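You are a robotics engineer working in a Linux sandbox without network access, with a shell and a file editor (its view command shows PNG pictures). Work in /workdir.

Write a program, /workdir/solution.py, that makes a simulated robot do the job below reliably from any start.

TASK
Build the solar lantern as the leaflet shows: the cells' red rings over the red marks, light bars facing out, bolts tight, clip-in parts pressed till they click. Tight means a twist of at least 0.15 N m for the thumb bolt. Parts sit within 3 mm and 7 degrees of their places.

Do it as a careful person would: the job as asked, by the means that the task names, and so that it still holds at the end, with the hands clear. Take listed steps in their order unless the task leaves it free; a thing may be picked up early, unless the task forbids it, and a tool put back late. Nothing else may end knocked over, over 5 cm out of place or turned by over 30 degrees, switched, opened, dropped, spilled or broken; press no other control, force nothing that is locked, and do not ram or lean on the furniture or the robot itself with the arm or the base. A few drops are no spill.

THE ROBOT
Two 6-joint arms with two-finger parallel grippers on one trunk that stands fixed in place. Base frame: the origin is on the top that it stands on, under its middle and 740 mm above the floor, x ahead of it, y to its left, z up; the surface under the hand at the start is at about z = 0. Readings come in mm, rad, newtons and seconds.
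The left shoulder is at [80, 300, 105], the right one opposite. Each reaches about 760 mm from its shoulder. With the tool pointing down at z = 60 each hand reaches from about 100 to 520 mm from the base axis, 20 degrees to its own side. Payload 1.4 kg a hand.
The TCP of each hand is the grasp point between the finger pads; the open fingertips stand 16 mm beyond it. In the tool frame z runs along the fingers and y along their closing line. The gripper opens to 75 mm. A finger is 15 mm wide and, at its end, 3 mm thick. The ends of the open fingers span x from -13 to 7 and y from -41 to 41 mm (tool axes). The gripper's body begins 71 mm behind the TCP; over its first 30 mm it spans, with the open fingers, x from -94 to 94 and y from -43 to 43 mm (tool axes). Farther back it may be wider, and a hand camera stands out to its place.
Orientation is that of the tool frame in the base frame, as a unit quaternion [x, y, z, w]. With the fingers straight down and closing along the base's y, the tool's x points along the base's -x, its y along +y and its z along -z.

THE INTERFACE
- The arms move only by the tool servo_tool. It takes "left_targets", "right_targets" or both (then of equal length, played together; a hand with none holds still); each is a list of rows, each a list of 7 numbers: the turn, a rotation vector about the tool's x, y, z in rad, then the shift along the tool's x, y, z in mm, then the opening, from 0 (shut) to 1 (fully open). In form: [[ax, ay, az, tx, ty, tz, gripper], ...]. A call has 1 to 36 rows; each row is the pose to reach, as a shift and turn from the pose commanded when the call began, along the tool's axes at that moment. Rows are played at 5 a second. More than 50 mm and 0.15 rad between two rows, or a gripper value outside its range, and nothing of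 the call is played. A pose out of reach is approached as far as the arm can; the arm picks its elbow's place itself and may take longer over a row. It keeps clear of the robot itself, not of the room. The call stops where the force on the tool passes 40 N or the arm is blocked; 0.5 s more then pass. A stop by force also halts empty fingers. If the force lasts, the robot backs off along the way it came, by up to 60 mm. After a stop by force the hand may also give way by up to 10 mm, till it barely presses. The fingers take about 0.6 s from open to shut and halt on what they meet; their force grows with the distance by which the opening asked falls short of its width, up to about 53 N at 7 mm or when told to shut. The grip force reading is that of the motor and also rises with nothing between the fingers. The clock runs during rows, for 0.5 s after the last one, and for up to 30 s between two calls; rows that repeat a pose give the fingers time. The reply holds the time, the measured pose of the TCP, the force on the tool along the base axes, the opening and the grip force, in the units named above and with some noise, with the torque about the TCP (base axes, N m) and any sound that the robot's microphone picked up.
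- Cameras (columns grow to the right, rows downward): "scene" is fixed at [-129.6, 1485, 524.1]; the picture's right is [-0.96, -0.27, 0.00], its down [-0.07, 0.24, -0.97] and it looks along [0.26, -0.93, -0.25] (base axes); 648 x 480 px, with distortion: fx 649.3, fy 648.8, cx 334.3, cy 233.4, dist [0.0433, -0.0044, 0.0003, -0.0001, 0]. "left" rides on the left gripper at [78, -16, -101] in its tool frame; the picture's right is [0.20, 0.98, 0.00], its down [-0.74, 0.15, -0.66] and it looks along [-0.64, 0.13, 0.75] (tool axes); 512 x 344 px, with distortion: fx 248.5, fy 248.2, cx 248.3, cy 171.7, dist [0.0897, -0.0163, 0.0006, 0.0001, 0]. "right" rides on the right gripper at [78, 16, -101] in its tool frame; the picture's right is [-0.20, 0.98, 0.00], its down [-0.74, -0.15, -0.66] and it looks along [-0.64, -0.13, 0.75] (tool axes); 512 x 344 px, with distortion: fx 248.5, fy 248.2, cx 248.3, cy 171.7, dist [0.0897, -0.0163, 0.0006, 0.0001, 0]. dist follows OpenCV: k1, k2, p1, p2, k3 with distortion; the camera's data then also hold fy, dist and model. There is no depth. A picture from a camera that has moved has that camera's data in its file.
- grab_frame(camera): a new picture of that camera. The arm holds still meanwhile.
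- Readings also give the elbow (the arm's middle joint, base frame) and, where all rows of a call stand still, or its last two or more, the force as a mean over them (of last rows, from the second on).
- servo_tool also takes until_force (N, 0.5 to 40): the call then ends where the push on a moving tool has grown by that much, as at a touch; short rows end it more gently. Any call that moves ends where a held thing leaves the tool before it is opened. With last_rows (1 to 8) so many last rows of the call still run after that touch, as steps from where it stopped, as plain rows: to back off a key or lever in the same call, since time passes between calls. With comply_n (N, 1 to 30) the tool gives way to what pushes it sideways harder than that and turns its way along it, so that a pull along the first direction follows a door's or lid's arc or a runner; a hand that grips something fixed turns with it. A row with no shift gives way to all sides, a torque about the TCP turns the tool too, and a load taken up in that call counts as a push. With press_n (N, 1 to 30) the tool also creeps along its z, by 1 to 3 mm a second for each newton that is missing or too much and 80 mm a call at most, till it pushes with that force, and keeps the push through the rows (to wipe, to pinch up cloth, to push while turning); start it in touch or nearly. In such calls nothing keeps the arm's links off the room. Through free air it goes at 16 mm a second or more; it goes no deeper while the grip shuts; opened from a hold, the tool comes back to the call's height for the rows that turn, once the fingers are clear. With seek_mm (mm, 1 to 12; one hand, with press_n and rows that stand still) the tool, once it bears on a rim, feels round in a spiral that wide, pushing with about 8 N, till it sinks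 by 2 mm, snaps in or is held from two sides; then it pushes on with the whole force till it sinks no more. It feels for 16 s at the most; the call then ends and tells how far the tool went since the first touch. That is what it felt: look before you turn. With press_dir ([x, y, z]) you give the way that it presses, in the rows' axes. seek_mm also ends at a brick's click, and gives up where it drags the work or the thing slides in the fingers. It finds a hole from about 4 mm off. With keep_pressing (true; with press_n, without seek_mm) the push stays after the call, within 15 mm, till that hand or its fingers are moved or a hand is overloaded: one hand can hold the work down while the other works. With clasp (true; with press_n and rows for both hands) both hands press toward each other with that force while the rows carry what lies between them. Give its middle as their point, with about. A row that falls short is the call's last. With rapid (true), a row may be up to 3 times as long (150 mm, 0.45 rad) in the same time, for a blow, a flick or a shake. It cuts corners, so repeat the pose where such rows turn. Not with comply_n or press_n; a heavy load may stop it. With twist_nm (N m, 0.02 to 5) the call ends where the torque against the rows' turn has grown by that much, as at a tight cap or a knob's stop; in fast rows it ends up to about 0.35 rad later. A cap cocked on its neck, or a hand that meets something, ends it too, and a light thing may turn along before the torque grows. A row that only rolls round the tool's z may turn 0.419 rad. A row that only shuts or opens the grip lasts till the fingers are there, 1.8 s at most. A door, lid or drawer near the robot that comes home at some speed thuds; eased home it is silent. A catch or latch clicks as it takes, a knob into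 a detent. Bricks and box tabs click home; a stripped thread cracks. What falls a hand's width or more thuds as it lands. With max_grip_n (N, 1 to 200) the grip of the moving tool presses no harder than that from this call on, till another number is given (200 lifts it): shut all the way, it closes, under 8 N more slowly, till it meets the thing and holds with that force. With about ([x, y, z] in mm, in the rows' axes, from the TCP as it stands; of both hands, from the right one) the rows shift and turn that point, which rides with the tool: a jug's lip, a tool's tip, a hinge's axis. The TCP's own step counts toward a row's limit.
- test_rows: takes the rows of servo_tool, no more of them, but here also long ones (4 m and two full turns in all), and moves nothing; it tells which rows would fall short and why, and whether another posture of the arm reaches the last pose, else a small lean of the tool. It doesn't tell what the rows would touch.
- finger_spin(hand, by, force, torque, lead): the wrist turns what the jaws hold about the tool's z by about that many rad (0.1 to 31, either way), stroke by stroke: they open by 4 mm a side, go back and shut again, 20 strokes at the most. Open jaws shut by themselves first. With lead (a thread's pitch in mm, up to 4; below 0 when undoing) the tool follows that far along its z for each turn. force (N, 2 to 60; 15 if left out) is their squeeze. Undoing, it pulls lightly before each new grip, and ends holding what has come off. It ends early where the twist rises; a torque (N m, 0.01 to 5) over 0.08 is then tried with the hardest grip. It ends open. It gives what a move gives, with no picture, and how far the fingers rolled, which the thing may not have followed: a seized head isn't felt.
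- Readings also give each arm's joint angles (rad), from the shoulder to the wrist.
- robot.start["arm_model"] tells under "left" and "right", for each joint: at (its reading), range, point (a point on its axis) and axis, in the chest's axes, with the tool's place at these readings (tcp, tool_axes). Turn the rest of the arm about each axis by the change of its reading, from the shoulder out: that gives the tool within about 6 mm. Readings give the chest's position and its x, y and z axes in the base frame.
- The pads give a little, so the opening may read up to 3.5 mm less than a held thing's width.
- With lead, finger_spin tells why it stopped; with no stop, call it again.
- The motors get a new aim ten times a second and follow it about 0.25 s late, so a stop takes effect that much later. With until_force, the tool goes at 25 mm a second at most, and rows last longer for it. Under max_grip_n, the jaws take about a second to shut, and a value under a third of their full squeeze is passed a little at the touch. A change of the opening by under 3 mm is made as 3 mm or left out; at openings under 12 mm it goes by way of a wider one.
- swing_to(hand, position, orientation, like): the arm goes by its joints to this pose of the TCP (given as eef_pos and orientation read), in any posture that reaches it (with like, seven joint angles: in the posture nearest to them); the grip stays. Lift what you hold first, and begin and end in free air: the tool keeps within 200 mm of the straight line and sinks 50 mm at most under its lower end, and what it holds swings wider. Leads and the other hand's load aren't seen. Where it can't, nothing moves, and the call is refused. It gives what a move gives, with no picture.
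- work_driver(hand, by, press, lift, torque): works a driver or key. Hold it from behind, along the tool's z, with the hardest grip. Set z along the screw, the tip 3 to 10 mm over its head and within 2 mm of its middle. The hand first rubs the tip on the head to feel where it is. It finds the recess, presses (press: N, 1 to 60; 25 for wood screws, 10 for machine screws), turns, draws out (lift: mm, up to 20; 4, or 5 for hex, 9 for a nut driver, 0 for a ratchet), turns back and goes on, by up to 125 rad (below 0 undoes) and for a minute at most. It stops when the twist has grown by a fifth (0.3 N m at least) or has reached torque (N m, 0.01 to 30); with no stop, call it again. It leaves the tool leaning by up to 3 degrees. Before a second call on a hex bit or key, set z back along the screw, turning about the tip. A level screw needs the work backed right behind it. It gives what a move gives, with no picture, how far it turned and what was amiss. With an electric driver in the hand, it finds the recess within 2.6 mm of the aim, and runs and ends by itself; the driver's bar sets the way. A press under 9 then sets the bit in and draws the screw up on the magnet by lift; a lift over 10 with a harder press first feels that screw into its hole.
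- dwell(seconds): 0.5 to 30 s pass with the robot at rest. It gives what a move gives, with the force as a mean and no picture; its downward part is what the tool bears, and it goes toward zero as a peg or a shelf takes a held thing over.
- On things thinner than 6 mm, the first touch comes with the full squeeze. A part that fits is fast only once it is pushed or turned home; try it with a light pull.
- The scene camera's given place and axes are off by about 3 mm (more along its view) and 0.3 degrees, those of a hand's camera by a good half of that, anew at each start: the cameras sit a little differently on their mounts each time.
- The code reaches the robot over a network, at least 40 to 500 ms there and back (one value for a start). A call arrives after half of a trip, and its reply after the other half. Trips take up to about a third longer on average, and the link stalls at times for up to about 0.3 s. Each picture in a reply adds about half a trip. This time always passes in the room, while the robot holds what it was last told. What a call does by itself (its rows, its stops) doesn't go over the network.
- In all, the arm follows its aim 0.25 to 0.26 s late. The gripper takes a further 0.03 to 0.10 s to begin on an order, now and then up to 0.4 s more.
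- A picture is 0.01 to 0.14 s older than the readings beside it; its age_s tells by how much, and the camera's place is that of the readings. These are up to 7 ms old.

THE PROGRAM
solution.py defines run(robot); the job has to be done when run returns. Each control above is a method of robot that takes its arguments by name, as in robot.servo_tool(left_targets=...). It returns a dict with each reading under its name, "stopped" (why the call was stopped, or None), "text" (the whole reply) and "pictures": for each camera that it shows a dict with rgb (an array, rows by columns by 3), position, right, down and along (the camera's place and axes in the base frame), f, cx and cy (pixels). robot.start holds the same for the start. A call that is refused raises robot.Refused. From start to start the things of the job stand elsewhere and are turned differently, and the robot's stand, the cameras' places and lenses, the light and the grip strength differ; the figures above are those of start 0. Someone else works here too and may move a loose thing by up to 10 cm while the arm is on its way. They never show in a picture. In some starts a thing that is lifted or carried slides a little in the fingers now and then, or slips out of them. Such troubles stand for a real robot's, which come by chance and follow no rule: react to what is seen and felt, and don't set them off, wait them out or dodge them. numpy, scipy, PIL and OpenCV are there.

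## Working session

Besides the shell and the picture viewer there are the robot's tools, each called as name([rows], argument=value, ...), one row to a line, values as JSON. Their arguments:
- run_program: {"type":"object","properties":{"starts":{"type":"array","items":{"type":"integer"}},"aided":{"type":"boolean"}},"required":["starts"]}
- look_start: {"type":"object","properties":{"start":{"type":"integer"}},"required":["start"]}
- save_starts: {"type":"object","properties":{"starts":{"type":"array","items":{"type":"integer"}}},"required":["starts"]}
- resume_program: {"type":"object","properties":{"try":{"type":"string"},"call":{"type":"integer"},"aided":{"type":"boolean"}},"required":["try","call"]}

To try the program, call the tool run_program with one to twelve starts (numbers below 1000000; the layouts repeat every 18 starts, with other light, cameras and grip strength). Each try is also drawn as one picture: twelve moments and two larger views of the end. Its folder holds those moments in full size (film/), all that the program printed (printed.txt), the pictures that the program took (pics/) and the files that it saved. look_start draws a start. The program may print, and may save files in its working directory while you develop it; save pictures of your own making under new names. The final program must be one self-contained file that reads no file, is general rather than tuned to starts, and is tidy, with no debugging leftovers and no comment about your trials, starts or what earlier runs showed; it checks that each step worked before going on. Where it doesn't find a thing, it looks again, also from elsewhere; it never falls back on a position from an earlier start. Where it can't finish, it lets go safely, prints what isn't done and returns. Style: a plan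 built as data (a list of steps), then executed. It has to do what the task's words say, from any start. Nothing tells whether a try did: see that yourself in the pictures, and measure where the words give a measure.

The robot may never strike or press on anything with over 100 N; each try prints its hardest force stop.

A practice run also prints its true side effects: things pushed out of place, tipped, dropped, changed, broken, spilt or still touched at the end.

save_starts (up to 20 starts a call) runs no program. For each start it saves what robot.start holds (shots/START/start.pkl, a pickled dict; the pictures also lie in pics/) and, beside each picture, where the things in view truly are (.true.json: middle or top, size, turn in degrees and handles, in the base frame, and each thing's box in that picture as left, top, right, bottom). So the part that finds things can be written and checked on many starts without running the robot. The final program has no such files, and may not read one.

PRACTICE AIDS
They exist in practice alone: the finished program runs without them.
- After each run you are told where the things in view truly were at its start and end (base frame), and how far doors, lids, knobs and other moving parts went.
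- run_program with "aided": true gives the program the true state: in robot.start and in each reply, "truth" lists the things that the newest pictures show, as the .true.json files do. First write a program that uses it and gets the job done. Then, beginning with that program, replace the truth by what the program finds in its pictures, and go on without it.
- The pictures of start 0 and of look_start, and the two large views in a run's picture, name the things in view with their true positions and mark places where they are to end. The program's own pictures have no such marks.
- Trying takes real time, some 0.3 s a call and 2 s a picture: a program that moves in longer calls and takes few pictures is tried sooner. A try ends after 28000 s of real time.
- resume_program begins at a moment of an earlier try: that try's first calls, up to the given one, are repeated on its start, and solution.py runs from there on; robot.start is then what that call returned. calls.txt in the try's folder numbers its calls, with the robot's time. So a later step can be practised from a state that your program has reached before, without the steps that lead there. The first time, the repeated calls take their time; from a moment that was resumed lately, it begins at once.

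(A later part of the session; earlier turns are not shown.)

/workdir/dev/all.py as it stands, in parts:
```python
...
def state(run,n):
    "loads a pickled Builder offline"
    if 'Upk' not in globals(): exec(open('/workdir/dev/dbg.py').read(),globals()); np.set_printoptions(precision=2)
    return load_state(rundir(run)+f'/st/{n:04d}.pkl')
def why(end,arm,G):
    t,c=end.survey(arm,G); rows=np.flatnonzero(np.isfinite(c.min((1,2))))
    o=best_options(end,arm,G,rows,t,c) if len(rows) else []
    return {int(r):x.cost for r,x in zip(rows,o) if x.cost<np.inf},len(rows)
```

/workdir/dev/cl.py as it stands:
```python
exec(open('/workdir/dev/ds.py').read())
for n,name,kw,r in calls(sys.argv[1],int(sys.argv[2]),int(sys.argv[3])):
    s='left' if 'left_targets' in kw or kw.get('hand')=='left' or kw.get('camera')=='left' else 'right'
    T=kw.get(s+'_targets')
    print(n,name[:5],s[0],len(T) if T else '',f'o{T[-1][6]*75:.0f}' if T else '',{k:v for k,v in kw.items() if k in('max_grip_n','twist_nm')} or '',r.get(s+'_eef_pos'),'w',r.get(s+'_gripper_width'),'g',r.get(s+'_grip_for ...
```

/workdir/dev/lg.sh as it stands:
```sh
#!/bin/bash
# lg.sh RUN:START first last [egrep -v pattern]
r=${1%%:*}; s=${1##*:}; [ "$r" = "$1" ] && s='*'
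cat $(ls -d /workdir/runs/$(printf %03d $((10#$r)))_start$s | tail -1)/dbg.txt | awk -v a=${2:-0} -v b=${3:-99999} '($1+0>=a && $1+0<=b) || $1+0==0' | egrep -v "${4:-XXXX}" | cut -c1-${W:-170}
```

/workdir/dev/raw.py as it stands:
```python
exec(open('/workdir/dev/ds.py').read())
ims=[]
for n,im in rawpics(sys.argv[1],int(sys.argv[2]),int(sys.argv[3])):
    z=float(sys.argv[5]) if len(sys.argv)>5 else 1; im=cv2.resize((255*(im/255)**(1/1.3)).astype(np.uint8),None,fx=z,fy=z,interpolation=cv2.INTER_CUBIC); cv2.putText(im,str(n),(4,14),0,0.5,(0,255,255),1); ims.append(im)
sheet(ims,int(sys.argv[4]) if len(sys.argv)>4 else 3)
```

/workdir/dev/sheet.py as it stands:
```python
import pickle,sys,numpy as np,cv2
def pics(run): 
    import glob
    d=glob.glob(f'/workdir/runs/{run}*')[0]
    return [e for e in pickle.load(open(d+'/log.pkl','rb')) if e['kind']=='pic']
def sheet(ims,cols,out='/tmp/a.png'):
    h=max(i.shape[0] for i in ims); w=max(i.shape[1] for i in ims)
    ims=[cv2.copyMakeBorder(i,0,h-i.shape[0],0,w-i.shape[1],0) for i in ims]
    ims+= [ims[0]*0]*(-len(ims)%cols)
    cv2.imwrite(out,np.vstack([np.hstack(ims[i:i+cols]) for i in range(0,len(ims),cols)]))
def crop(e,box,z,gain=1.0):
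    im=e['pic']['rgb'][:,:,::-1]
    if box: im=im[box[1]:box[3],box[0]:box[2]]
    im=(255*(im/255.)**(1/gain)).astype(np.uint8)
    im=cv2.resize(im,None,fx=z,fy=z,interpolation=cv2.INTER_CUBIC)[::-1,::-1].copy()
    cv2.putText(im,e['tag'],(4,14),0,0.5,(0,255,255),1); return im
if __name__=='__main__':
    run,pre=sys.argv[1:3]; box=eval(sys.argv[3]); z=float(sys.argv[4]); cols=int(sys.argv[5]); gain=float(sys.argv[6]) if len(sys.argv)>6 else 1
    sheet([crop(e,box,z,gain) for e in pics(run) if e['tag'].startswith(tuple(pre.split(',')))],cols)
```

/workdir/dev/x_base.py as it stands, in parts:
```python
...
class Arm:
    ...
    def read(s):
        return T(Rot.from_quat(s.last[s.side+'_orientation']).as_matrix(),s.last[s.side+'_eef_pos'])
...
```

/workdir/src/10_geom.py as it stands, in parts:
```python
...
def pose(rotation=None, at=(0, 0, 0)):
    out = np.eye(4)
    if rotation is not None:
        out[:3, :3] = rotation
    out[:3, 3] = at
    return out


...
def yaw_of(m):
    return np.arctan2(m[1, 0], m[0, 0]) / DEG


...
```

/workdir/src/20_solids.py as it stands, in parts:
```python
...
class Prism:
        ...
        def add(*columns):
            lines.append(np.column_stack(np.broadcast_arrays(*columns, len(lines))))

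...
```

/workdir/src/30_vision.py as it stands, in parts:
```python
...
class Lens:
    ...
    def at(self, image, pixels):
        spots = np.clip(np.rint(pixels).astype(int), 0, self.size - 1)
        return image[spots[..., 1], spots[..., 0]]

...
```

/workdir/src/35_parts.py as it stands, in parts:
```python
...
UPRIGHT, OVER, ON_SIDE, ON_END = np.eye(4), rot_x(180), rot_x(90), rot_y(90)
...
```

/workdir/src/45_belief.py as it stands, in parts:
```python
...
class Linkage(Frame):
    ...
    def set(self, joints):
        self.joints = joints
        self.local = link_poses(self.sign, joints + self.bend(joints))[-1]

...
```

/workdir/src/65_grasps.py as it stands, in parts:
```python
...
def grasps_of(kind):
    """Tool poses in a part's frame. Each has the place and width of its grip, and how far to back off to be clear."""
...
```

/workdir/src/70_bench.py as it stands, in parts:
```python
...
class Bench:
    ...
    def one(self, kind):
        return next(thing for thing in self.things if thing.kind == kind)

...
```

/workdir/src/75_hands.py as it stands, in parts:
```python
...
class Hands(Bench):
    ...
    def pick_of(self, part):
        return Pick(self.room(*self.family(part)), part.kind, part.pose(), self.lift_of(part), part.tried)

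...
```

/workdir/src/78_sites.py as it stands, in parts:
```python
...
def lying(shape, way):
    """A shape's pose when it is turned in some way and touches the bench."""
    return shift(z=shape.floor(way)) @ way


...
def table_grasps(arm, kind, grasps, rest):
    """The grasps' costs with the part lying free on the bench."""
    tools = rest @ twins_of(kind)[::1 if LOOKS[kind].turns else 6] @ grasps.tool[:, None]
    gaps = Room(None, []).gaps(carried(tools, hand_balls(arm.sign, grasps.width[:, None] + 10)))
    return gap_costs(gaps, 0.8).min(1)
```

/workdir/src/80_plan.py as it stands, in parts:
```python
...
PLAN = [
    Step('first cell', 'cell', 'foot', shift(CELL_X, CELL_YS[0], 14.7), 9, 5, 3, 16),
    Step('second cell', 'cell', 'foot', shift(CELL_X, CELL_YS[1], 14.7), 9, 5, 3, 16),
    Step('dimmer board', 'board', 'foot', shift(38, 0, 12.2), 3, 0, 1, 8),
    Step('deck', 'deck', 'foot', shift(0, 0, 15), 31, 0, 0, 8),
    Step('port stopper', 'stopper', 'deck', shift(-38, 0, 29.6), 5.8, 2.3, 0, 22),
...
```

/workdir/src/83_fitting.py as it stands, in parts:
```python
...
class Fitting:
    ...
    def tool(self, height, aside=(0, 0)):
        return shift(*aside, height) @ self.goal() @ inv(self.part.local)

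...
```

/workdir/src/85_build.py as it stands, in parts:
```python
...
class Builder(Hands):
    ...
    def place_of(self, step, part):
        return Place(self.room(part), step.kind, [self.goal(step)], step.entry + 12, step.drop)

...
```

```bash
cd /workdir && cat > /tmp/t1.py <<'E'
exec(open('/workdir/dev/all.py').read())
for run,n in (('24:14',804),('24:16',742)):
    b=state(run,n); step=PLAN[-1]; part=b.one('handle'); G=grasps_of('handle')
    print(run,len(G.cost),'foot',b.foot.pose()[:2,3],yaw_of(b.foot.pose()))
    pick,place=b.pick_of(part),b.place_of(step,part)
    along=G.tool[:,:3,2]
    def show(tag,d):
        rows=sorted(d[0]); s={}
        for r in rows:
            k=(tuple(G.at[r]),G.width[r],tuple(np.round(np.abs(G.tool[r,:3,1])))); s.setdefault(k,set()).add(int(np.round(np.degrees(np.arccos(-along[r,2])))))
        print(tag,'reach',d[1],'free',len(rows))
        for k,v in s.items(): print('    ',np.array(k[0]),k[1],sorted(v))
    for arm in b.arms:
        show('pick '+arm.side,why(pick,arm,G)); show('place '+arm.side,why(place,arm,G))
    rest=lying(part.shape,ON_SIDE); tg=table_grasps(b.arms[0],'handle',G,rest); show('table',({int(r):1 for r in np.flatnonzero(np.isfinite(tg))},0))
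E
python3 /tmp/t1.py
```

```text
24:14 578 foot [269.95 -94.81] -88.04013652503731
pick left reach 173 free 18
     [-41.5   0.   18. ] 11.4 [72, 78, 84, 90, 96]
     [41.5  0.  18. ] 11.4 [90, 96, 102, 108, 114, 120]
place left reach 112 free 60
     [ 0.  0. 35.] 12.2 [24, 30, 36, 42, 48, 54, 60, 66, 72, 78, 84, 90]
pick right reach 258 free 9
     [ 0.  0. 35.] 9.5 [90]
     [-41.5   0.   18. ] 11.4 [66, 72, 78, 84]
place right reach 92 free 79
     [ 0.  0. 35.] 12.2 [18, 24, 30, 36, 42, 48, 54, 60, 66, 72]
table reach 0 free 104
     [ 0.  0. 35.] 9.5 [90]
     [-41.5   0.   18. ] 11.4 [66, 72, 78, 84, 90, 96, 102, 108, 114, 120, 126, 132, 138]
     [41.5  0.  18. ] 11.4 [66, 72, 78, 84, 90, 96, 102, 108, 114, 120, 126, 132, 138]
24:16 578 foot [177.69 -80.74] 77.57859311305663
pick left reach 199 free 62
     [ 0.  0. 35.] 9.5 [90]
     [-41.5   0.   18. ] 11.4 [96, 102, 108, 114, 120, 126]
     [41.5  0.  18. ] 11.4 [96, 102, 108, 114, 120, 126]
place left reach 87 free 55
     [ 0.  0. 35.] 12.2 [24, 30, 36, 42, 48, 54, 60, 66, 72, 78, 84]
pick right reach 254 free 36
     [-41.5   0.   18. ] 11.4 [72, 78, 84, 90, 96, 102, 108, 114, 120, 126]
     [41.5  0.  18. ] 11.4 [66, 72, 78, 84, 90, 96, 102, 108, 114]
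place right reach 55 free 51
     [ 0.  0. 35.] 12.2 [12, 18, 24, 30, 36, 42, 48, 54, 60, 66, 72]
table reach 0 free 104
     [ 0.  0. 35.] 9.5 [90]
     [-41.5   0.   18. ] 11.4 [66, 72, 78, 84, 90, 96, 102, 108, 114, 120, 126, 132, 138]
     [41.5  0.  18. ] 11.4 [66, 72, 78, 84, 90, 96, 102, 108, 114, 120, 126, 132, 138]
```

```bash
cd /workdir && W=185 dev/lg.sh 024:17 34 230 | head -70
```

```text
34 find deck True true [454.0, 147.0, 20.0] yaw -72.0 tilt 0 (belief [464.1 146.1 19.5] -73) on foot [187.7 392.6 20. ]
34 find foot True true [201.0, -207.0, 10.0] yaw -10.0 tilt 0 (belief [191.9 -208.8  10. ] -9)
34 find roof True true [488.0, -76.0, 8.0] yaw -92.0 tilt 0 (belief [480.1 -84.3  8. ] 87) on foot [259.9 178.8  8. ]
34 find tray True no truth
34 find pillar rack True no truth
34 find bar rack True no truth
34 find handle True no truth
34 find disc True true [205.0, -114.0, 9.0] yaw 180.0 tilt 0 (belief [201.2 -117.2  8.5] 7) on foot [-12.2 92.3  9. ]
34 find globe True true [320.0, -93.0, 37.0] yaw -108.0 tilt 0 (belief [318.6 -100.7  37. ] 1) on foot [97.4 132.9 37. ]
34 find core True no truth
34 find stopper True true [146.0, -88.0, 6.0] yaw 79.0 tilt 90 (belief [144.2 -88.5  5.8] 53) on foot [-74.8 107.6  6. ]
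34 find knob True true [258.0, -66.0, 8.0] yaw -113.0 tilt 0 (belief [258.9 -71.8  7.5] -1) on foot [31.6 148.8  8. ]
34 lead deck 0.02 False 
34 lead foot 0.00 False [[14.40 -11.10] [14.40 11.10]]
34 STATE before standing the foot t=166 cpu=30
34 STATE before first cell t=308 cpu=60
34 take cell right c7.2 w65 | lean 12 x0 o75 c1.4 | lean 12 x2 o75 c2.7 true [287.0, 170.0, 16.0] yaw 90.0 tilt 11 (belief [296.7 163.8 16.5] 88) on foot [19.2 386.2 16. ]
38 see r tray 0.61 [0.9 -2.5 0.6 0.3 -0.1 -0.2]; cell 0.71
47 see r cell 0.66 [0.7 -1.3 0.2 -1. -1.1 -0.2]
47 held w 63.8 true [287.0, 169.0, 45.0] yaw 90.0 tilt 10 (belief [296.3 161.3 44.4] 88) on foot [19.4 385.2 45. ]
51 see r cell 0.80; foot 0.58 [-0. -0.8 1.5 -0.3 0.5 -0.3]
50 see l foot 0.69 [1.1 -3.  2.9 -0.3 -0.3 0.5]; cell 0.66 [0.1 -1.3 2.3 -0.7 -0. -0. ]
54 see r cell 0.78; foot 0.60
53 see l foot 0.66; cell 0.71
54 insert doubt 0.46
57 peck [0. 0.] -> [-0. -0.  5.8 0.1 -0.1 0. ] lowest 7.00
57 release [-0. -0.  5.8 0.1 -0.1 0. ]
59 push 16 [0.1 0.8 -2.6]
61 push 22 [-0.  0.8 -0.3]
65 see r foot 0.58; cell 0.86 [0.  0.2 2.7 -0.  0.6 0.3]
66 see l foot 0.67; cell 0.85 [-0. -0.5 1.  0. -0.4 -0.3]
66 misfit [0.17 3.73]  true [189.0, -216.0, 18.0] yaw -10.0 tilt 8 (belief [185.2 -220.  18.5] -12) on foot [-10.3 -10.9 18. ]
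66 poke 16
71 # heard: snap
73 push 16 [-0.2 0.3 -1.1]
74 STATE before second cell t=382 cpu=64
74 take cell right c9.4 w65 | lean 18 x0 o75 c2.4 | lean 18 x3 o75 c3.7 true [251.0, 169.0, 16.0] yaw -90.0 tilt 11 (belief [259.9 164.5 16.5] -92) on foot [-16.1 379.  16. ]
77 see r tray 0.63 [1.1 1.3 0. -0.2 0.1 -0.2]; cell 0.66 [0.3 -0.8 -0.6 0.1 0.2 0.1]
86 see r cell 0.64 [0.1 1.7 1.8 1.5 -0.1 0.1]
86 held w 64.0 true [252.0, 169.0, 42.0] yaw -90.0 tilt 11 (belief [262.6 162.2 43.9] -92) on foot [-15.1 379.1 42. ]
90 see r cell 0.81; foot 0.58 [-0.1 0.8 0.8 0.2 0.2 0.1]
89 see l foot 0.65 [0.3 -0.9 1.3 -0.3 -0.1 0.1]; cell 0.55
93 see r cell 0.74; foot 0.56
92 see l foot 0.66; cell 0.74
93 insert doubt 0.42
95 peck [0. 0.] -> [-0.5 -0.4 5.5 -0.3 0.2 0.1] lowest 7.00
95 release [-0.5 -0.4 5.5 -0.3 0.2 0.1]
97 push 16 [-0.2 -0. -0.5]
98 # right hand out of reach, approached as far as the arm can: row 5 (row 5: the arm would meet the robot's body; short by 4.0 mm and 0.017 rad)
99 push 22 [-1.9 -1. -2.1]
103 see r foot 0.46 [-2.8 -2.2 -0.6 0.  0.  0.6]; cell 0.71 [-0.7 -0.4 4.9 -0.  0. -0.1]
104 see l foot 0.62 [-0.4 -1.  0. -0.1 0.  0.3]; cell 0.69
104 misfit [0.60 5.03]  true [190.0, -196.0, 19.0] yaw -10.0 tilt 9 (belief [186.2 -200.5  19.8] -12) on foot [-9.9 11.6 19. ]
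104 poke 16
107 # heard: pop
111 # heard: snap
113 push 16 [-0.3 -0.1 0.4]
114 STATE before dimmer board t=465 cpu=69
114 take board right c6.1 w13 | lean 6 x0 o31 c0.9 | lean 6 x0 o19 c1.8 true [265.0, 93.0, 37.0] yaw -90.0 tilt 0 (belief [271.3 88.1 37.4] -92) on foot [-267.6 166.2  37. ]
119 see r tray 0.72; board 0.45 [-0.1 -0.8 0.4 4.8 -0.3 0.6]
123 SETBACK something is in the way to the board
123 STATE recover t=486 cpu=71
123 LOCATE board [270.8 88.5 37.8] true [276.0, 94.0, 37.0] yaw -89.0 tilt 0 (belief [270.8 88.5 37.8] -92) on foot [-265.5 177.  37. ]
139 NO TRAVEL left
142 NO TRAVEL left
142 NO TRAVEL left
142 NO TRAVEL left
151 NO TRAVEL left
151 NO TRAVEL left
151 NO TRAVEL left
```

```bash
cd /workdir && python3 dev/cl.py 024:17 96 124 | cut -c1-160; W=185 dev/lg.sh 024:17 150 230 "NO TRAVEL" | head -30; python3 dev/raw.py 024:17 103 122 3 0.9
```

```text
96 servo r 8 o0  [186.1, -194.6, 32.4] w 64.0 g 55.5 [-0.5, 0.9, 18.5] 
97 servo r 3 o0  [187.5, -193.3, 34.7] w 64.0 g 56.0 [-3.4, -1.1, 6.8] 
98 servo r 8 o0  [185.5, -194.5, 32.5] w 64.0 g 56.1 [-1.2, -0.7, 18.5] 
99 servo r 3 o0  [185.6, -194.5, 32.5] w 64.0 g 55.6 [-1.05, -0.32, 19.07] 
100 servo r 1 o0  [185.6, -194.6, 32.5] w 64.0 g 55.7 [-0.1, -0.5, 19.1] 
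101 servo r 4 o75 {'max_grip_n': 200} [182.6, -195.0, 33.1] w 74.6 g 0.0 [-2.85, 0.78, 19.41] 
102 servo r 5 o75  [176.7, -212.4, 36.8] w 75.0 g 0.5 [0.3, 2.1, -2.6] 
103 grab_ r    None w None g None None 
104 grab_ l    None w None g None None 
105 swing r    [178.6, -211.7, 36.9] w 75.0 g 0.4 [-0.6, -0.5, -1.1] 
106 servo r 18 o0  [188.9, -191.1, 64.0] w 63.8 g 56.1 [0.5, 0.9, 6.4] 
107 servo r 6 o0  [167.1, -200.1, 49.8] w 63.8 g 56.2 [-1.2, -2.0, 2.3] 
108 servo r 2 o0  [169.6, -200.2, 50.1] w 63.8 g 55.5 [-2.8, -1.7, 4.4] 
109 servo r 2 o0  [171.4, -199.4, 49.9] w 63.8 g 56.0 [-3.2, -2.3, 4.8] 
110 servo r 2 o0  [177.7, -195.5, 47.7] w 63.8 g 56.4 [-7.2, -5.2, 4.3] 
111 servo r 10 o0  [173.9, -198.8, 44.2] w 63.8 g 56.3 [-3.3, 0.5, 8.7] 
112 servo r 8 o0  [174.3, -199.1, 43.5] w 63.8 g 55.9 [-1.24, 1.69, 24.3] 
113 servo r 3 o0  [173.7, -198.8, 44.7] w 63.8 g 56.0 [0.3, 2.0, 5.6] 
114 servo r 5 o0  [174.2, -199.9, 59.9] w 63.8 g 55.7 [-0.5, 1.0, -2.3] 
115 swing l    [206.8, -36.4, 64.4] w 0.0 g 41.3 [-0.2, 0.2, 0.1] 
116 servo l 33 o0  [237.6, 387.5, 190.6] w 0.0 g 41.7 [-0.5, 0.1, -2.7] 
117 swing r    [174.7, -199.3, 60.3] w 63.8 g 56.0 [-0.1, -0.3, -0.5] 
118 servo r 12 o31  [252.2, 97.3, 86.4] w 63.8 g 55.7 [-1.6, -5.0, -2.0] 
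119 grab_ r    None w None g None None 
120 servo r 4 o31  [250.1, 100.0, 75.7] w 63.8 g 56.1 [4.4, 6.6, 1.7] 
121 servo r 5 o31  [256.1, 99.9, 55.3] w 63.8 g 56.1 [0.0, 2.0, 5.6] 
122 servo r 2 o31  [255.1, 100.4, 55.1] w 63.8 g 55.7 [1.6, 2.9, 7.5] 
123 servo r 6 o31  [248.7, 100.0, 83.3] w 63.8 g 56.0 [0.1, -0.5, -2.7] 
124 servo l 10 o0  [178.1, 210.5, 153.0] w 0.0 g 41.4 [0.9, 1.2, 1.1] 
151 no view left
155 LOCATE board [270.8 88.5 37.8] no truth
157 find board True true [276.0, 94.0, 37.0] yaw -89.0 tilt 0 (belief [274.8 87.9 37.3] -90) on foot [-265.5 177.  37. ]
157 take board right c6.4 w13 | lean 5 x0 o31 c1.0 | lean 6 x0 o19 c2.0 true [276.0, 94.0, 37.0] yaw -89.0 tilt 0 (belief [274.8 87.9 37.3] -90) on foot [-265.5 177.  37. ]
159 see r tray 0.57 [-0.9 -1.9 0.4 0.1 0. -0.1]; board 0.24
163 SETBACK something is in the way to the board
163 STATE recover t=648 cpu=112
163 LOCATE board [274.2 88.1 37.3] true [288.0, 94.0, 34.0] yaw -89.0 tilt 19 (belief [274.2 88.1 37.3] -91) on foot [-262.2 188.6  34. ]
189 no view left
192 no view left
194 LOCATE board [274.2 88.1 37.3] true [288.0, 94.0, 34.0] yaw -89.0 tilt 19 (belief [274.2 88.1 37.3] -91) on foot [-262.2 188.6  34. ]
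219 no view left
222 # heard: thud | stopped in row 34 (right hand): the held thing left the tool; the commanded pose is now the measured one
222 no view left
225 TROUBLE the board is not to be found
228 STATE end t=997 cpu=233
```

View /workdir/runs/024_start17/film.png

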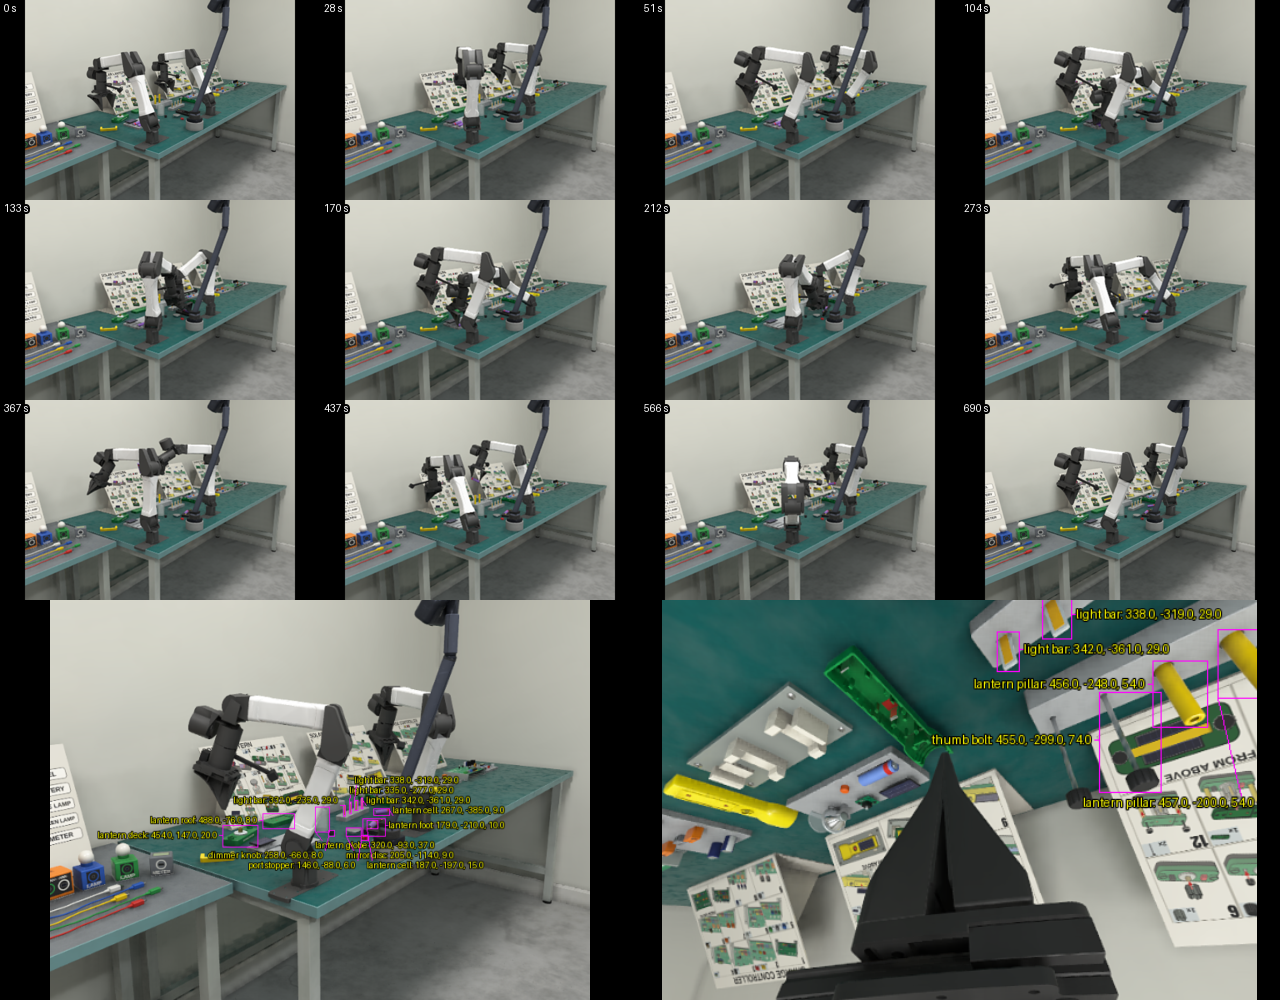

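```bash
cd /workdir && W=185 dev/lg.sh 024:15 800 850 | head -30; W=185 dev/lg.sh 024:9 118 210 | head -70
```

```text
802 see l deck 0.90; roof 0.90; bolt 0.91
805 see l foot 0.74 [1.3 -1.7 0.1 -0.1 -0.1 0.1]; deck 0.78; roof 0.77; bolt 0.76
808 sweep True w 20.9 head 145.3 no truth
811 see l foot 0.65; deck 0.79; roof 0.78; bolt 0.73
814 sweep False w 21.0 head 145.0 no truth
814 tighten True
817 STATE before tightening thumb bolt 2 t=1604 cpu=184
817 screw left 21 lean 0
819 see l foot 0.56 [0.8 -0.4 -0.1 -0.1 -0. -0.4]; deck 0.85; roof 0.88; bolt 0.83 [0.  0.4 -1.1 -0.1 -0. -0.2]
822 see l deck 0.85; roof 0.92; bolt 0.81
825 sweep True w 20.8 head 145.1 no truth
828 see l deck 0.85; roof 0.91; bolt 0.76
831 sweep False w 20.9 head 144.5 no truth
831 tighten True
834 STATE before solar panel t=1664 cpu=185
834 take panel left c7.3 w44 | lean 6 x0 o62 c0.7 | lean 6 x5 o56 c3.3 no truth
836 see l tray 0.70; panel 0.28
836 SETBACK the panel is not where it was
836 STATE recover t=1668 cpu=187
836 LOCATE panel [259.8 336.4 22. ] no truth
840 find panel True no truth
840 relay panel
840 NO RELAY
840 relay panel
840 NO RELAY
840 relay panel
840 NO RELAY
840 relay panel
840 NO RELAY
840 TROUBLE no hand can bring the panel to its place
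118 see l board 0.63; foot 0.70
121 see l board 0.60; foot 0.67
120 see r foot 0.76 [2.4 -1.1 -1.3 0.1 0. -0. ]; board 0.75 [-0.3 0.3 0.4 1.6 0.2 -0.3]
124 see l board 0.60; foot 0.68
123 see r foot 0.79; board 0.77
124 insert doubt 0.69
126 peck [0. 0.] -> [0.8 -0.1 -0.2 0.2 -0. -0.1] lowest 1.50
126 release [0.8 -0.1 -0.2 0.2 -0. -0.1]
128 push 8 [-0.1 0.6 -0.1]
132 see l foot 0.75; board 0.73 [-0.2 0.2 -1.1 0.4 -0.5 1.1]
133 see r foot 0.77; board 0.74
133 misfit [0.21 -0.44]  true [330.0, 311.0, 29.0] yaw -24.0 tilt 0 (belief [331.5 315.3 28.5] -23) on foot [38.1 -0.1 29. ]
133 STATE before deck t=500 cpu=88
133 STATE recover t=500 cpu=88
133 take deck left c3.4 w56 | lean 18 x0 o74 c1.1 | lean 18 x0 o68 c0.6 true [472.0, 533.0, 20.0] yaw -78.0 tilt 0 (belief [419.9 617.  19.5] -82) on foot [-5.9 -260.  20. ]
135 see l deck 0.03
135 SETBACK the deck is not where it was
135 STATE recover t=503 cpu=88
135 LOCATE deck [419.9 617.  19.5] true [472.0, 533.0, 20.0] yaw -78.0 tilt 0 (belief [419.9 617.  19.5] -82) on foot [-5.9 -260.  20. ]
141 find deck True true [472.0, 533.0, 20.0] yaw -78.0 tilt 0 (belief [475.2 537.1 19.5] -78) on foot [-5.9 -260.  20. ]
141 lead deck 0.02 False 
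141 take deck left c6.9 w56 | lean 30 x0 o67 c4.3 | lean 30 x0 o68 c0.8 true [472.0, 533.0, 20.0] yaw -78.0 tilt 0 (belief [475.2 537.1 19.5] -78) on foot [-5.9 -260.  20. ]
143 see l deck 0.36
143 SETBACK the deck is not where it was
143 STATE recover t=535 cpu=100
143 LOCATE deck [475.2 537.1 19.5] true [472.0, 533.0, 20.0] yaw -78.0 tilt 0 (belief [475.2 537.1 19.5] -78) on foot [-5.9 -260.  20. ]
145 find deck True true [472.0, 533.0, 20.0] yaw -78.0 tilt 0 (belief [475.6 537.  19.5] -78) on foot [-5.9 -260.  20. ]
145 take deck left c8.0 w56 | lean 10 x8 o67 c5.5 | lean 6 x0 o68 c0.7 true [472.0, 533.0, 20.0] yaw -78.0 tilt 0 (belief [475.6 537.  19.5] -78) on foot [-5.9 -260.  20. ]
147 see l deck 0.59 [0.1 -0.9 -0.2 -0.1 -0.1 0.2]
156 see l deck 0.64 [1.3 -0. -1.1 -3.7 0.7 -0.6]
156 held w 56.8 true [470.0, 532.0, 34.0] yaw -77.0 tilt 1 (belief [473.4 534.1 33.1] -78) on foot [-4.4 -258.3  34. ]
160 see l deck 0.73
159 see r foot 0.64 [-2.8 1.8 0. -0.  0. -0.4]; deck 0.70 [-3.2 -0.7 0.7 -1.1 0. -0.4]
163 see l deck 0.71
162 see r foot 0.63 [0.7 -0.8 1.7 0.1 -0.5 1.2]; deck 0.69
166 see l deck 0.73
165 see r foot 0.65 [1.5 -1.4 0.3 -0.  0. -1.7]; deck 0.76
169 see l deck 0.72
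168 see r foot 0.65; deck 0.76
169 insert doubt 0.77
175 peck [0. 0.] -> [-1.4 0.1 1.  0.1 0.3 0.1] lowest 2.50
175 release [-1.4 0.1 1.  0.1 0.3 0.1]
177 push 8 [-0.1 0.1 -0.3]
181 see l deck 0.87 [0.2 -0.2 0.9 -0.3 -0.1 0.4]
182 see r foot 0.75; deck 0.68 [-0.1 1.6 -0.3 -0.4 -0.3 0.6]
182 misfit [0.69 0.62]  true [365.0, 296.0, 35.0] yaw 156.0 tilt 0 (belief [366. 299.5 34.9] 156) on foot [0. 0. 35.]
182 STATE before port stopper t=608 cpu=109
182 STATE recover t=608 cpu=109
182 relay stopper
182 take stopper left c6.6 w20 | lean 6 x0 o38 c1.2 | lean 6 x0 o32 c0.9 no truth
184 see l stopper 0.74 [0.3 1.8 0.2 0.3 -0.1 -0. ]
193 see l stopper 0.76 [-0.2 0.5 0.2 -0. -1.5 0.7]
193 held w 19.1 no truth
193 lay down left c6.6 w20 | lean 6 x0 o38 c1.2 | lean 6 x0 o32 c0.9 [171.7 -91.5 20.7]
197 see l stopper 0.44
203 see l stopper 0.66 [-1.2 -0.8 -1.2 0.2 -0.1 0.1]
203 relay stopper
203 take stopper right c9.4 w20 | lean 36 x0 o38 c3.6 | lean 49 x0 o32 c1.9 no truth
204 NO TRAVEL right
204 SETBACK no way to the stopper
204 STATE recover t=661 cpu=121
204 relay stopper
204 take stopper right c12.4 w20 | lean 36 x0 o38 c6.6 | lean 49 x0 o32 c1.9 no truth
204 NO TRAVEL right
204 SETBACK no way to the stopper
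204 STATE recover t=683 cpu=130
204 relay stopper
204 take stopper right c15.4 w20 | lean 36 x0 o38 c9.6 | lean 49 x0 o32 c1.9 no truth
204 NO TRAVEL right
204 SETBACK no way to the stopper
```

```bash
cd /workdir && python3 dev/raw.py 024:15 834 841 3 1.2; W=185 dev/lg.sh 024:15 34 130 "see " | head -40
```

```text
34 find deck True true [418.0, 275.0, 20.0] yaw -91.0 tilt 0 (belief [410.9 270.8 19.5] -92) on foot [-172.1 -76.5  20. ]
34 find foot True true [366.0, 94.0, 10.0] yaw -130.0 tilt 0 (belief [358.7 92.  10. ] -130)
34 find roof True true [501.0, 274.0, 8.0] yaw -92.0 tilt 0 (belief [493.4 268.4  8. ] 87) on foot [-224.7 -12.3  8. ]
34 find tray True no truth
34 find pillar rack True no truth
34 find bar rack True no truth
34 find handle True no truth
34 find disc True true [115.0, -147.0, 9.0] yaw -176.0 tilt 0 (belief [115.4 -148.5  8.5] 3) on foot [346. -37.4  9. ]
34 find globe True true [245.0, -67.0, 37.0] yaw -6.0 tilt 0 (belief [246. -68.9 37. ] 4) on foot [201.1 10.8 37. ]
34 find core True true [466.0, 91.0, 19.0] yaw 10.0 tilt 0 (belief [466.2 91.7 19. ] 10) on foot [-62.  78.5 19. ]
34 find stopper True no truth
34 find knob True true [513.0, 89.0, 8.0] yaw -18.0 tilt 0 (belief [513.7 90.9  7.5] 1) on foot [-90.7 115.8  8. ]
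34 lead foot 0.00 False [[14.40 -11.10] [14.40 11.10]]
34 STATE before standing the foot t=157 cpu=28
34 take foot left c3.8 w56 | lean 0 x0 o74 c1.0 | lean 0 x0 o68 c0.9 true [366.0, 94.0, 10.0] yaw -130.0 tilt 0 (belief [364.8 94.5 10. ] -130)
43 held w 55.8 true [365.0, 96.0, 22.0] yaw -130.0 tilt 1 (belief [363.1 95.9 23.9] -130)
43 lay down left c3.8 w56 | lean 0 x0 o74 c1.0 | lean 0 x0 o68 c0.9 [290.  92.  20.5]
51 STATE before first cell t=360 cpu=67
51 take cell left c7.6 w65 | lean 18 x0 o75 c1.2 | lean 18 x3 o75 c3.2 true [217.0, 344.0, 16.0] yaw 80.0 tilt 11 (belief [212.6 343.7 16.4] 81) on foot [262.2 29.9 16. ]
59 held w 64.0 true [219.0, 344.0, 45.0] yaw 80.0 tilt 11 (belief [213.9 344.3 45.7] 80) on foot [261.8 28.  45. ]
60 # stopped in row 5 (left hand): the held thing left the tool; the commanded pose is now the measured one
61 SETBACK the cell slipped out of the fingers
61 STATE recover t=373 cpu=68
61 LOCATE cell [298.1 247.8 80.6] true [380.0, 277.0, 9.0] yaw 85.0 tilt 153 (belief [298.1 247.8 80.6] 88) on foot [167.9 -119.   9. ]
64 find cell True true [380.0, 277.0, 9.0] yaw 85.0 tilt 153 (belief [376.6 275.5  9.2] 84) on foot [167.9 -119.   9. ]
64 take cell left c12.2 w65 | lean 25 x-8 o75 c5.5 | lean 24 x3 o75 c3.5 true [380.0, 277.0, 9.0] yaw 85.0 tilt 153 (belief [376.6 275.5  9.2] 84) on foot [167.9 -119.   9. ]
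73 held w 64.2 true [378.0, 277.0, 29.0] yaw 86.0 tilt 152 (belief [375.5 276.7 29.3] 88) on foot [168.2 -117.  29. ]
81 insert doubt 0.65
84 peck [0. 0.] -> [0.1 -1.1 5.8 -0.1 0.2 0.2] lowest 7.00
84 release [0.1 -1.1 5.8 -0.1 0.2 0.2]
86 push 16 [0.6 0.1 -1.8]
88 push 22 [-1.1 -0.8 -0.7]
93 misfit [0.36 4.10]  true [304.0, 83.0, 18.0] yaw 97.0 tilt 152 (belief [303.6 82.9 18.8] 98) on foot [-9.8 -10.6 18. ]
93 poke 16
97 # heard: snap
98 push 16 [1.1 0.2 -4.4]
99 STATE before second cell t=441 cpu=74
99 relay cell
99 take cell left c7.1 w18 | lean 0 x0 o36 c1.6 | lean 0 x0 o30 c0.6 true [304.0, 83.0, 14.0] yaw 98.0 tilt 147 (belief [177.9 349.4 16.5] -99) on foot [-9.8 -10.6 14. ]
109 held w 16.8 true [184.0, 352.0, 44.0] yaw -100.0 tilt 11 (belief [180.4 350.6 44.9] -100) on foot [274.7 65.8 44. ]
```

View /tmp/a.png

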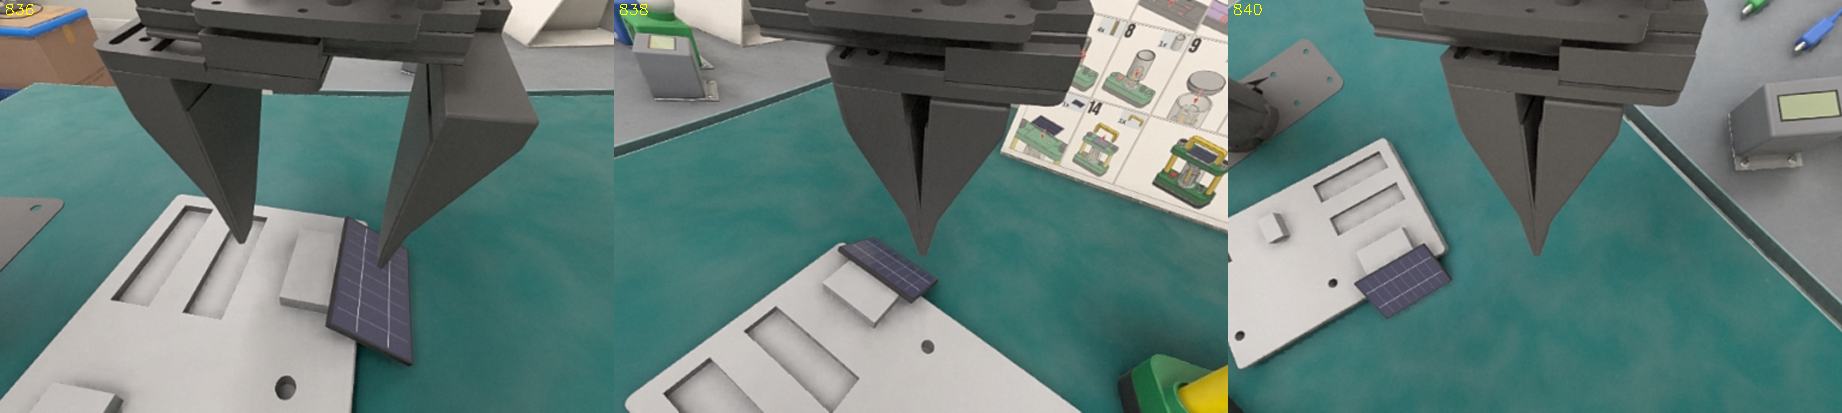

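```bash
cd /workdir && python3 dev/raw.py 024:15 53 110 4 0.75; python3 dev/cl.py 024:15 58 62 | cut -c1-160
```

```text
58 servo l 5 o0  [222.1, 345.5, 60.2] w 64.0 g 53.9 [0.9, 0.5, -2.4] 
59 grab_ l    None w None g None None 
60 servo l 12 o0  [302.8, 247.7, 96.0] w 0.0 g 41.6 [-0.8, 0.9, -0.1] stopped in row 5 (left hand): the held thing left the tool; the commanded pose is now the 
61 servo l 4 o0 {'max_grip_n': 200} [302.7, 247.7, 96.0] w 0.0 g 41.5 [0.06, 0.17, -0.06] 
62 swing l    [302.8, 248.0, 96.0] w 0.0 g 41.4 [0.3, 0.0, -0.1] 
```

View /tmp/a.png

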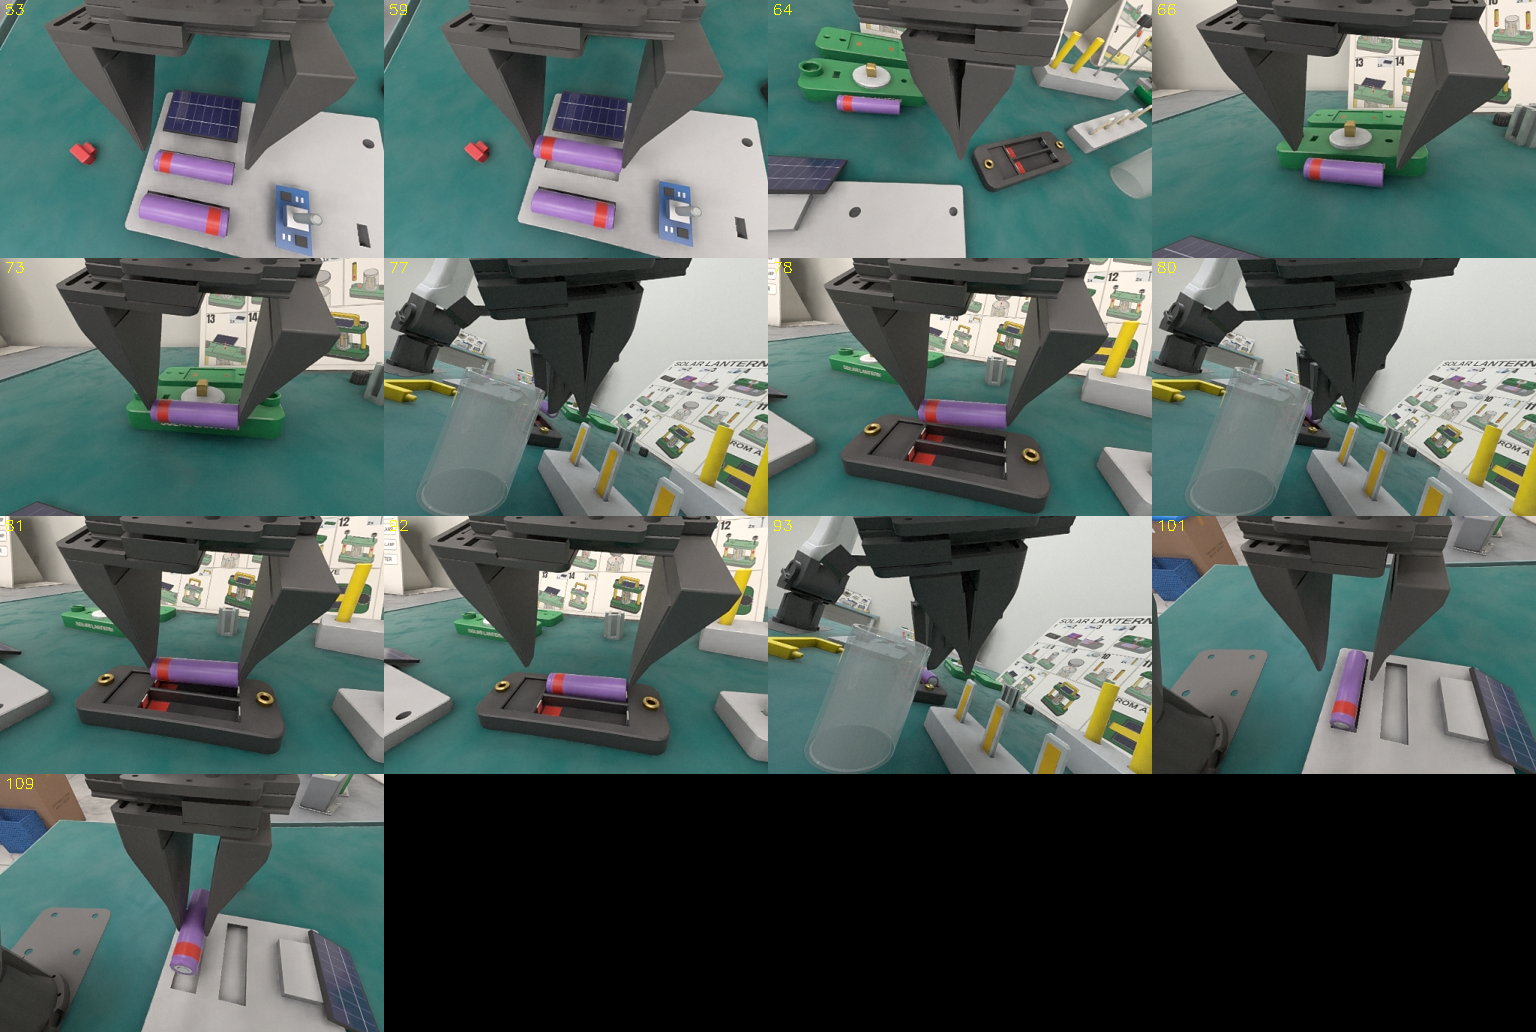

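```bash
cd /workdir && for s in 9 14 12 7; do echo == $s; grep -B2 -A1 "SETBACK no way" runs/024_start$s/dbg.txt | grep -v "^--" | cut -c1-150 | head -9; done; for s in 14 15 7; do echo == $s; grep -B3 "SETBACK something" runs/024_start$s/dbg.txt | cut -c1-170; done
```

```text
== 9
203 take stopper right c9.4 w20 | lean 36 x0 o38 c3.6 | lean 49 x0 o32 c1.9 no truth
204 NO TRAVEL right
204 SETBACK no way to the stopper
204 STATE recover t=661 cpu=121
204 take stopper right c12.4 w20 | lean 36 x0 o38 c6.6 | lean 49 x0 o32 c1.9 no truth
204 NO TRAVEL right
204 SETBACK no way to the stopper
204 STATE recover t=683 cpu=130
204 take stopper right c15.4 w20 | lean 36 x0 o38 c9.6 | lean 49 x0 o32 c1.9 no truth
== 14
273 take knob right c4.7 w15 | lean 6 x0 o33 c1.1 | lean 6 x0 o27 c0.9 true [145.0, 121.0, 8.0] yaw 102.0 tilt 0 (belief [138.5 112.9  7.5] -5) on foo
274 NO TRAVEL right
274 SETBACK no way to the knob
274 take knob right c5.0 w15 | lean 12 x0 o33 c1.3 | lean 12 x0 o27 c1.0 true [145.0, 121.0, 8.0] yaw 102.0 tilt 0 (belief [138.5 112.9  7.5] -5) on f
274 NO TRAVEL right
274 SETBACK no way to the knob
274 take knob right c5.0 w15 | lean 0 x0 o33 c1.1 | lean 0 x0 o27 c0.9 true [145.0, 121.0, 8.0] yaw 102.0 tilt 0 (belief [138.5 112.9  7.5] -5) on foo
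274 NO TRAVEL right
274 SETBACK no way to the knob
== 12
336 take bar left c6.6 w12 | lean 48 x0 o30 c1.1 | lean 48 x15 o24 c2.7 true [325.0, -207.0, 29.0] yaw -111.0 tilt 0 (belief [338.5 -204.1  29. ] -111
337 NO TRAVEL left
337 SETBACK no way to the bar
337 take bar right c6.8 w3 | lean 6 x0 o21 c0.8 | lean 6 x7 o15 c2.4 true [295.0, -285.0, 29.0] yaw -111.0 tilt 0 (belief [309.1 -282.8  29.1] -111) o
== 7
95 take cell left c6.1 w65 | lean 0 x0 o75 c0.9 | lean 0 x1 o75 c2.0 true [181.0, -86.0, 9.0] yaw -61.0 tilt 11 (belief [180.1 -87.4  9.2] -60) on foo
95 NO TRAVEL left
95 SETBACK no way to the cell
95 take cell right c6.1 w65 | lean 0 x0 o75 c0.9 | lean 0 x1 o75 c2.1 true [181.0, -86.0, 9.0] yaw -61.0 tilt 11 (belief [180.1 -87.4  9.2] -60) on fo
830 lay down left c7.2 w11 | lean 0 x0 o29 c1.4 | lean 0 x0 o23 c1.1 [143.7 -123.1  19.6]
831 NO TRAVEL left
831 SETBACK no way to lay the handle down
831 put aside left handle
== 14
336 STATE before light bar 1 t=874 cpu=153
336 take bar right c3.8 w12 | lean 6 x0 o30 c0.6 | lean 6 x7 o24 c1.5 true [380.0, -188.0, 29.0] yaw -101.0 tilt 0 (belief [372.7 -199.9  29. ] -101) on foot [107.6 100.3
338 see r bar rack 0.92; bar 0.60
342 SETBACK something is in the way to the bar
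--
611 STATE before thumb bolt 1 t=1222 cpu=206
611 take bolt right c4.6 w22 | lean 36 x0 o40 c0.8 | lean 36 x0 o34 c1.2 no truth
613 see r pillar rack 0.93; bolt 0.90 [0.5 1.3 -0.4 -0.7 -0.  0. ]
617 SETBACK something is in the way to the bolt
== 15
238 STATE before deck t=639 cpu=88
238 take deck left c2.8 w56 | lean 0 x0 o74 c0.7 | lean 0 x0 o68 c0.5 true [418.0, 275.0, 20.0] yaw -91.0 tilt 0 (belief [414.1 276.7 19.5] -90) on foot [162. -153.2  20.
240 see l deck 0.56 [-1.7 1.4 -0.4 0.1 0.2 0.1]
244 SETBACK something is in the way to the deck
== 7
178 STATE before deck t=556 cpu=92
178 take deck left c2.9 w56 | lean 0 x0 o74 c0.8 | lean 0 x0 o68 c0.6 true [413.0, 129.0, 20.0] yaw -84.0 tilt 0 (belief [410.3 126.4 19.5] -84) on foot [176.8 44.2 20. ]
180 see l deck 0.71 [-1.9 1.7 -0.4 -0.1 -0.  0.1]
184 SETBACK something is in the way to the deck
```

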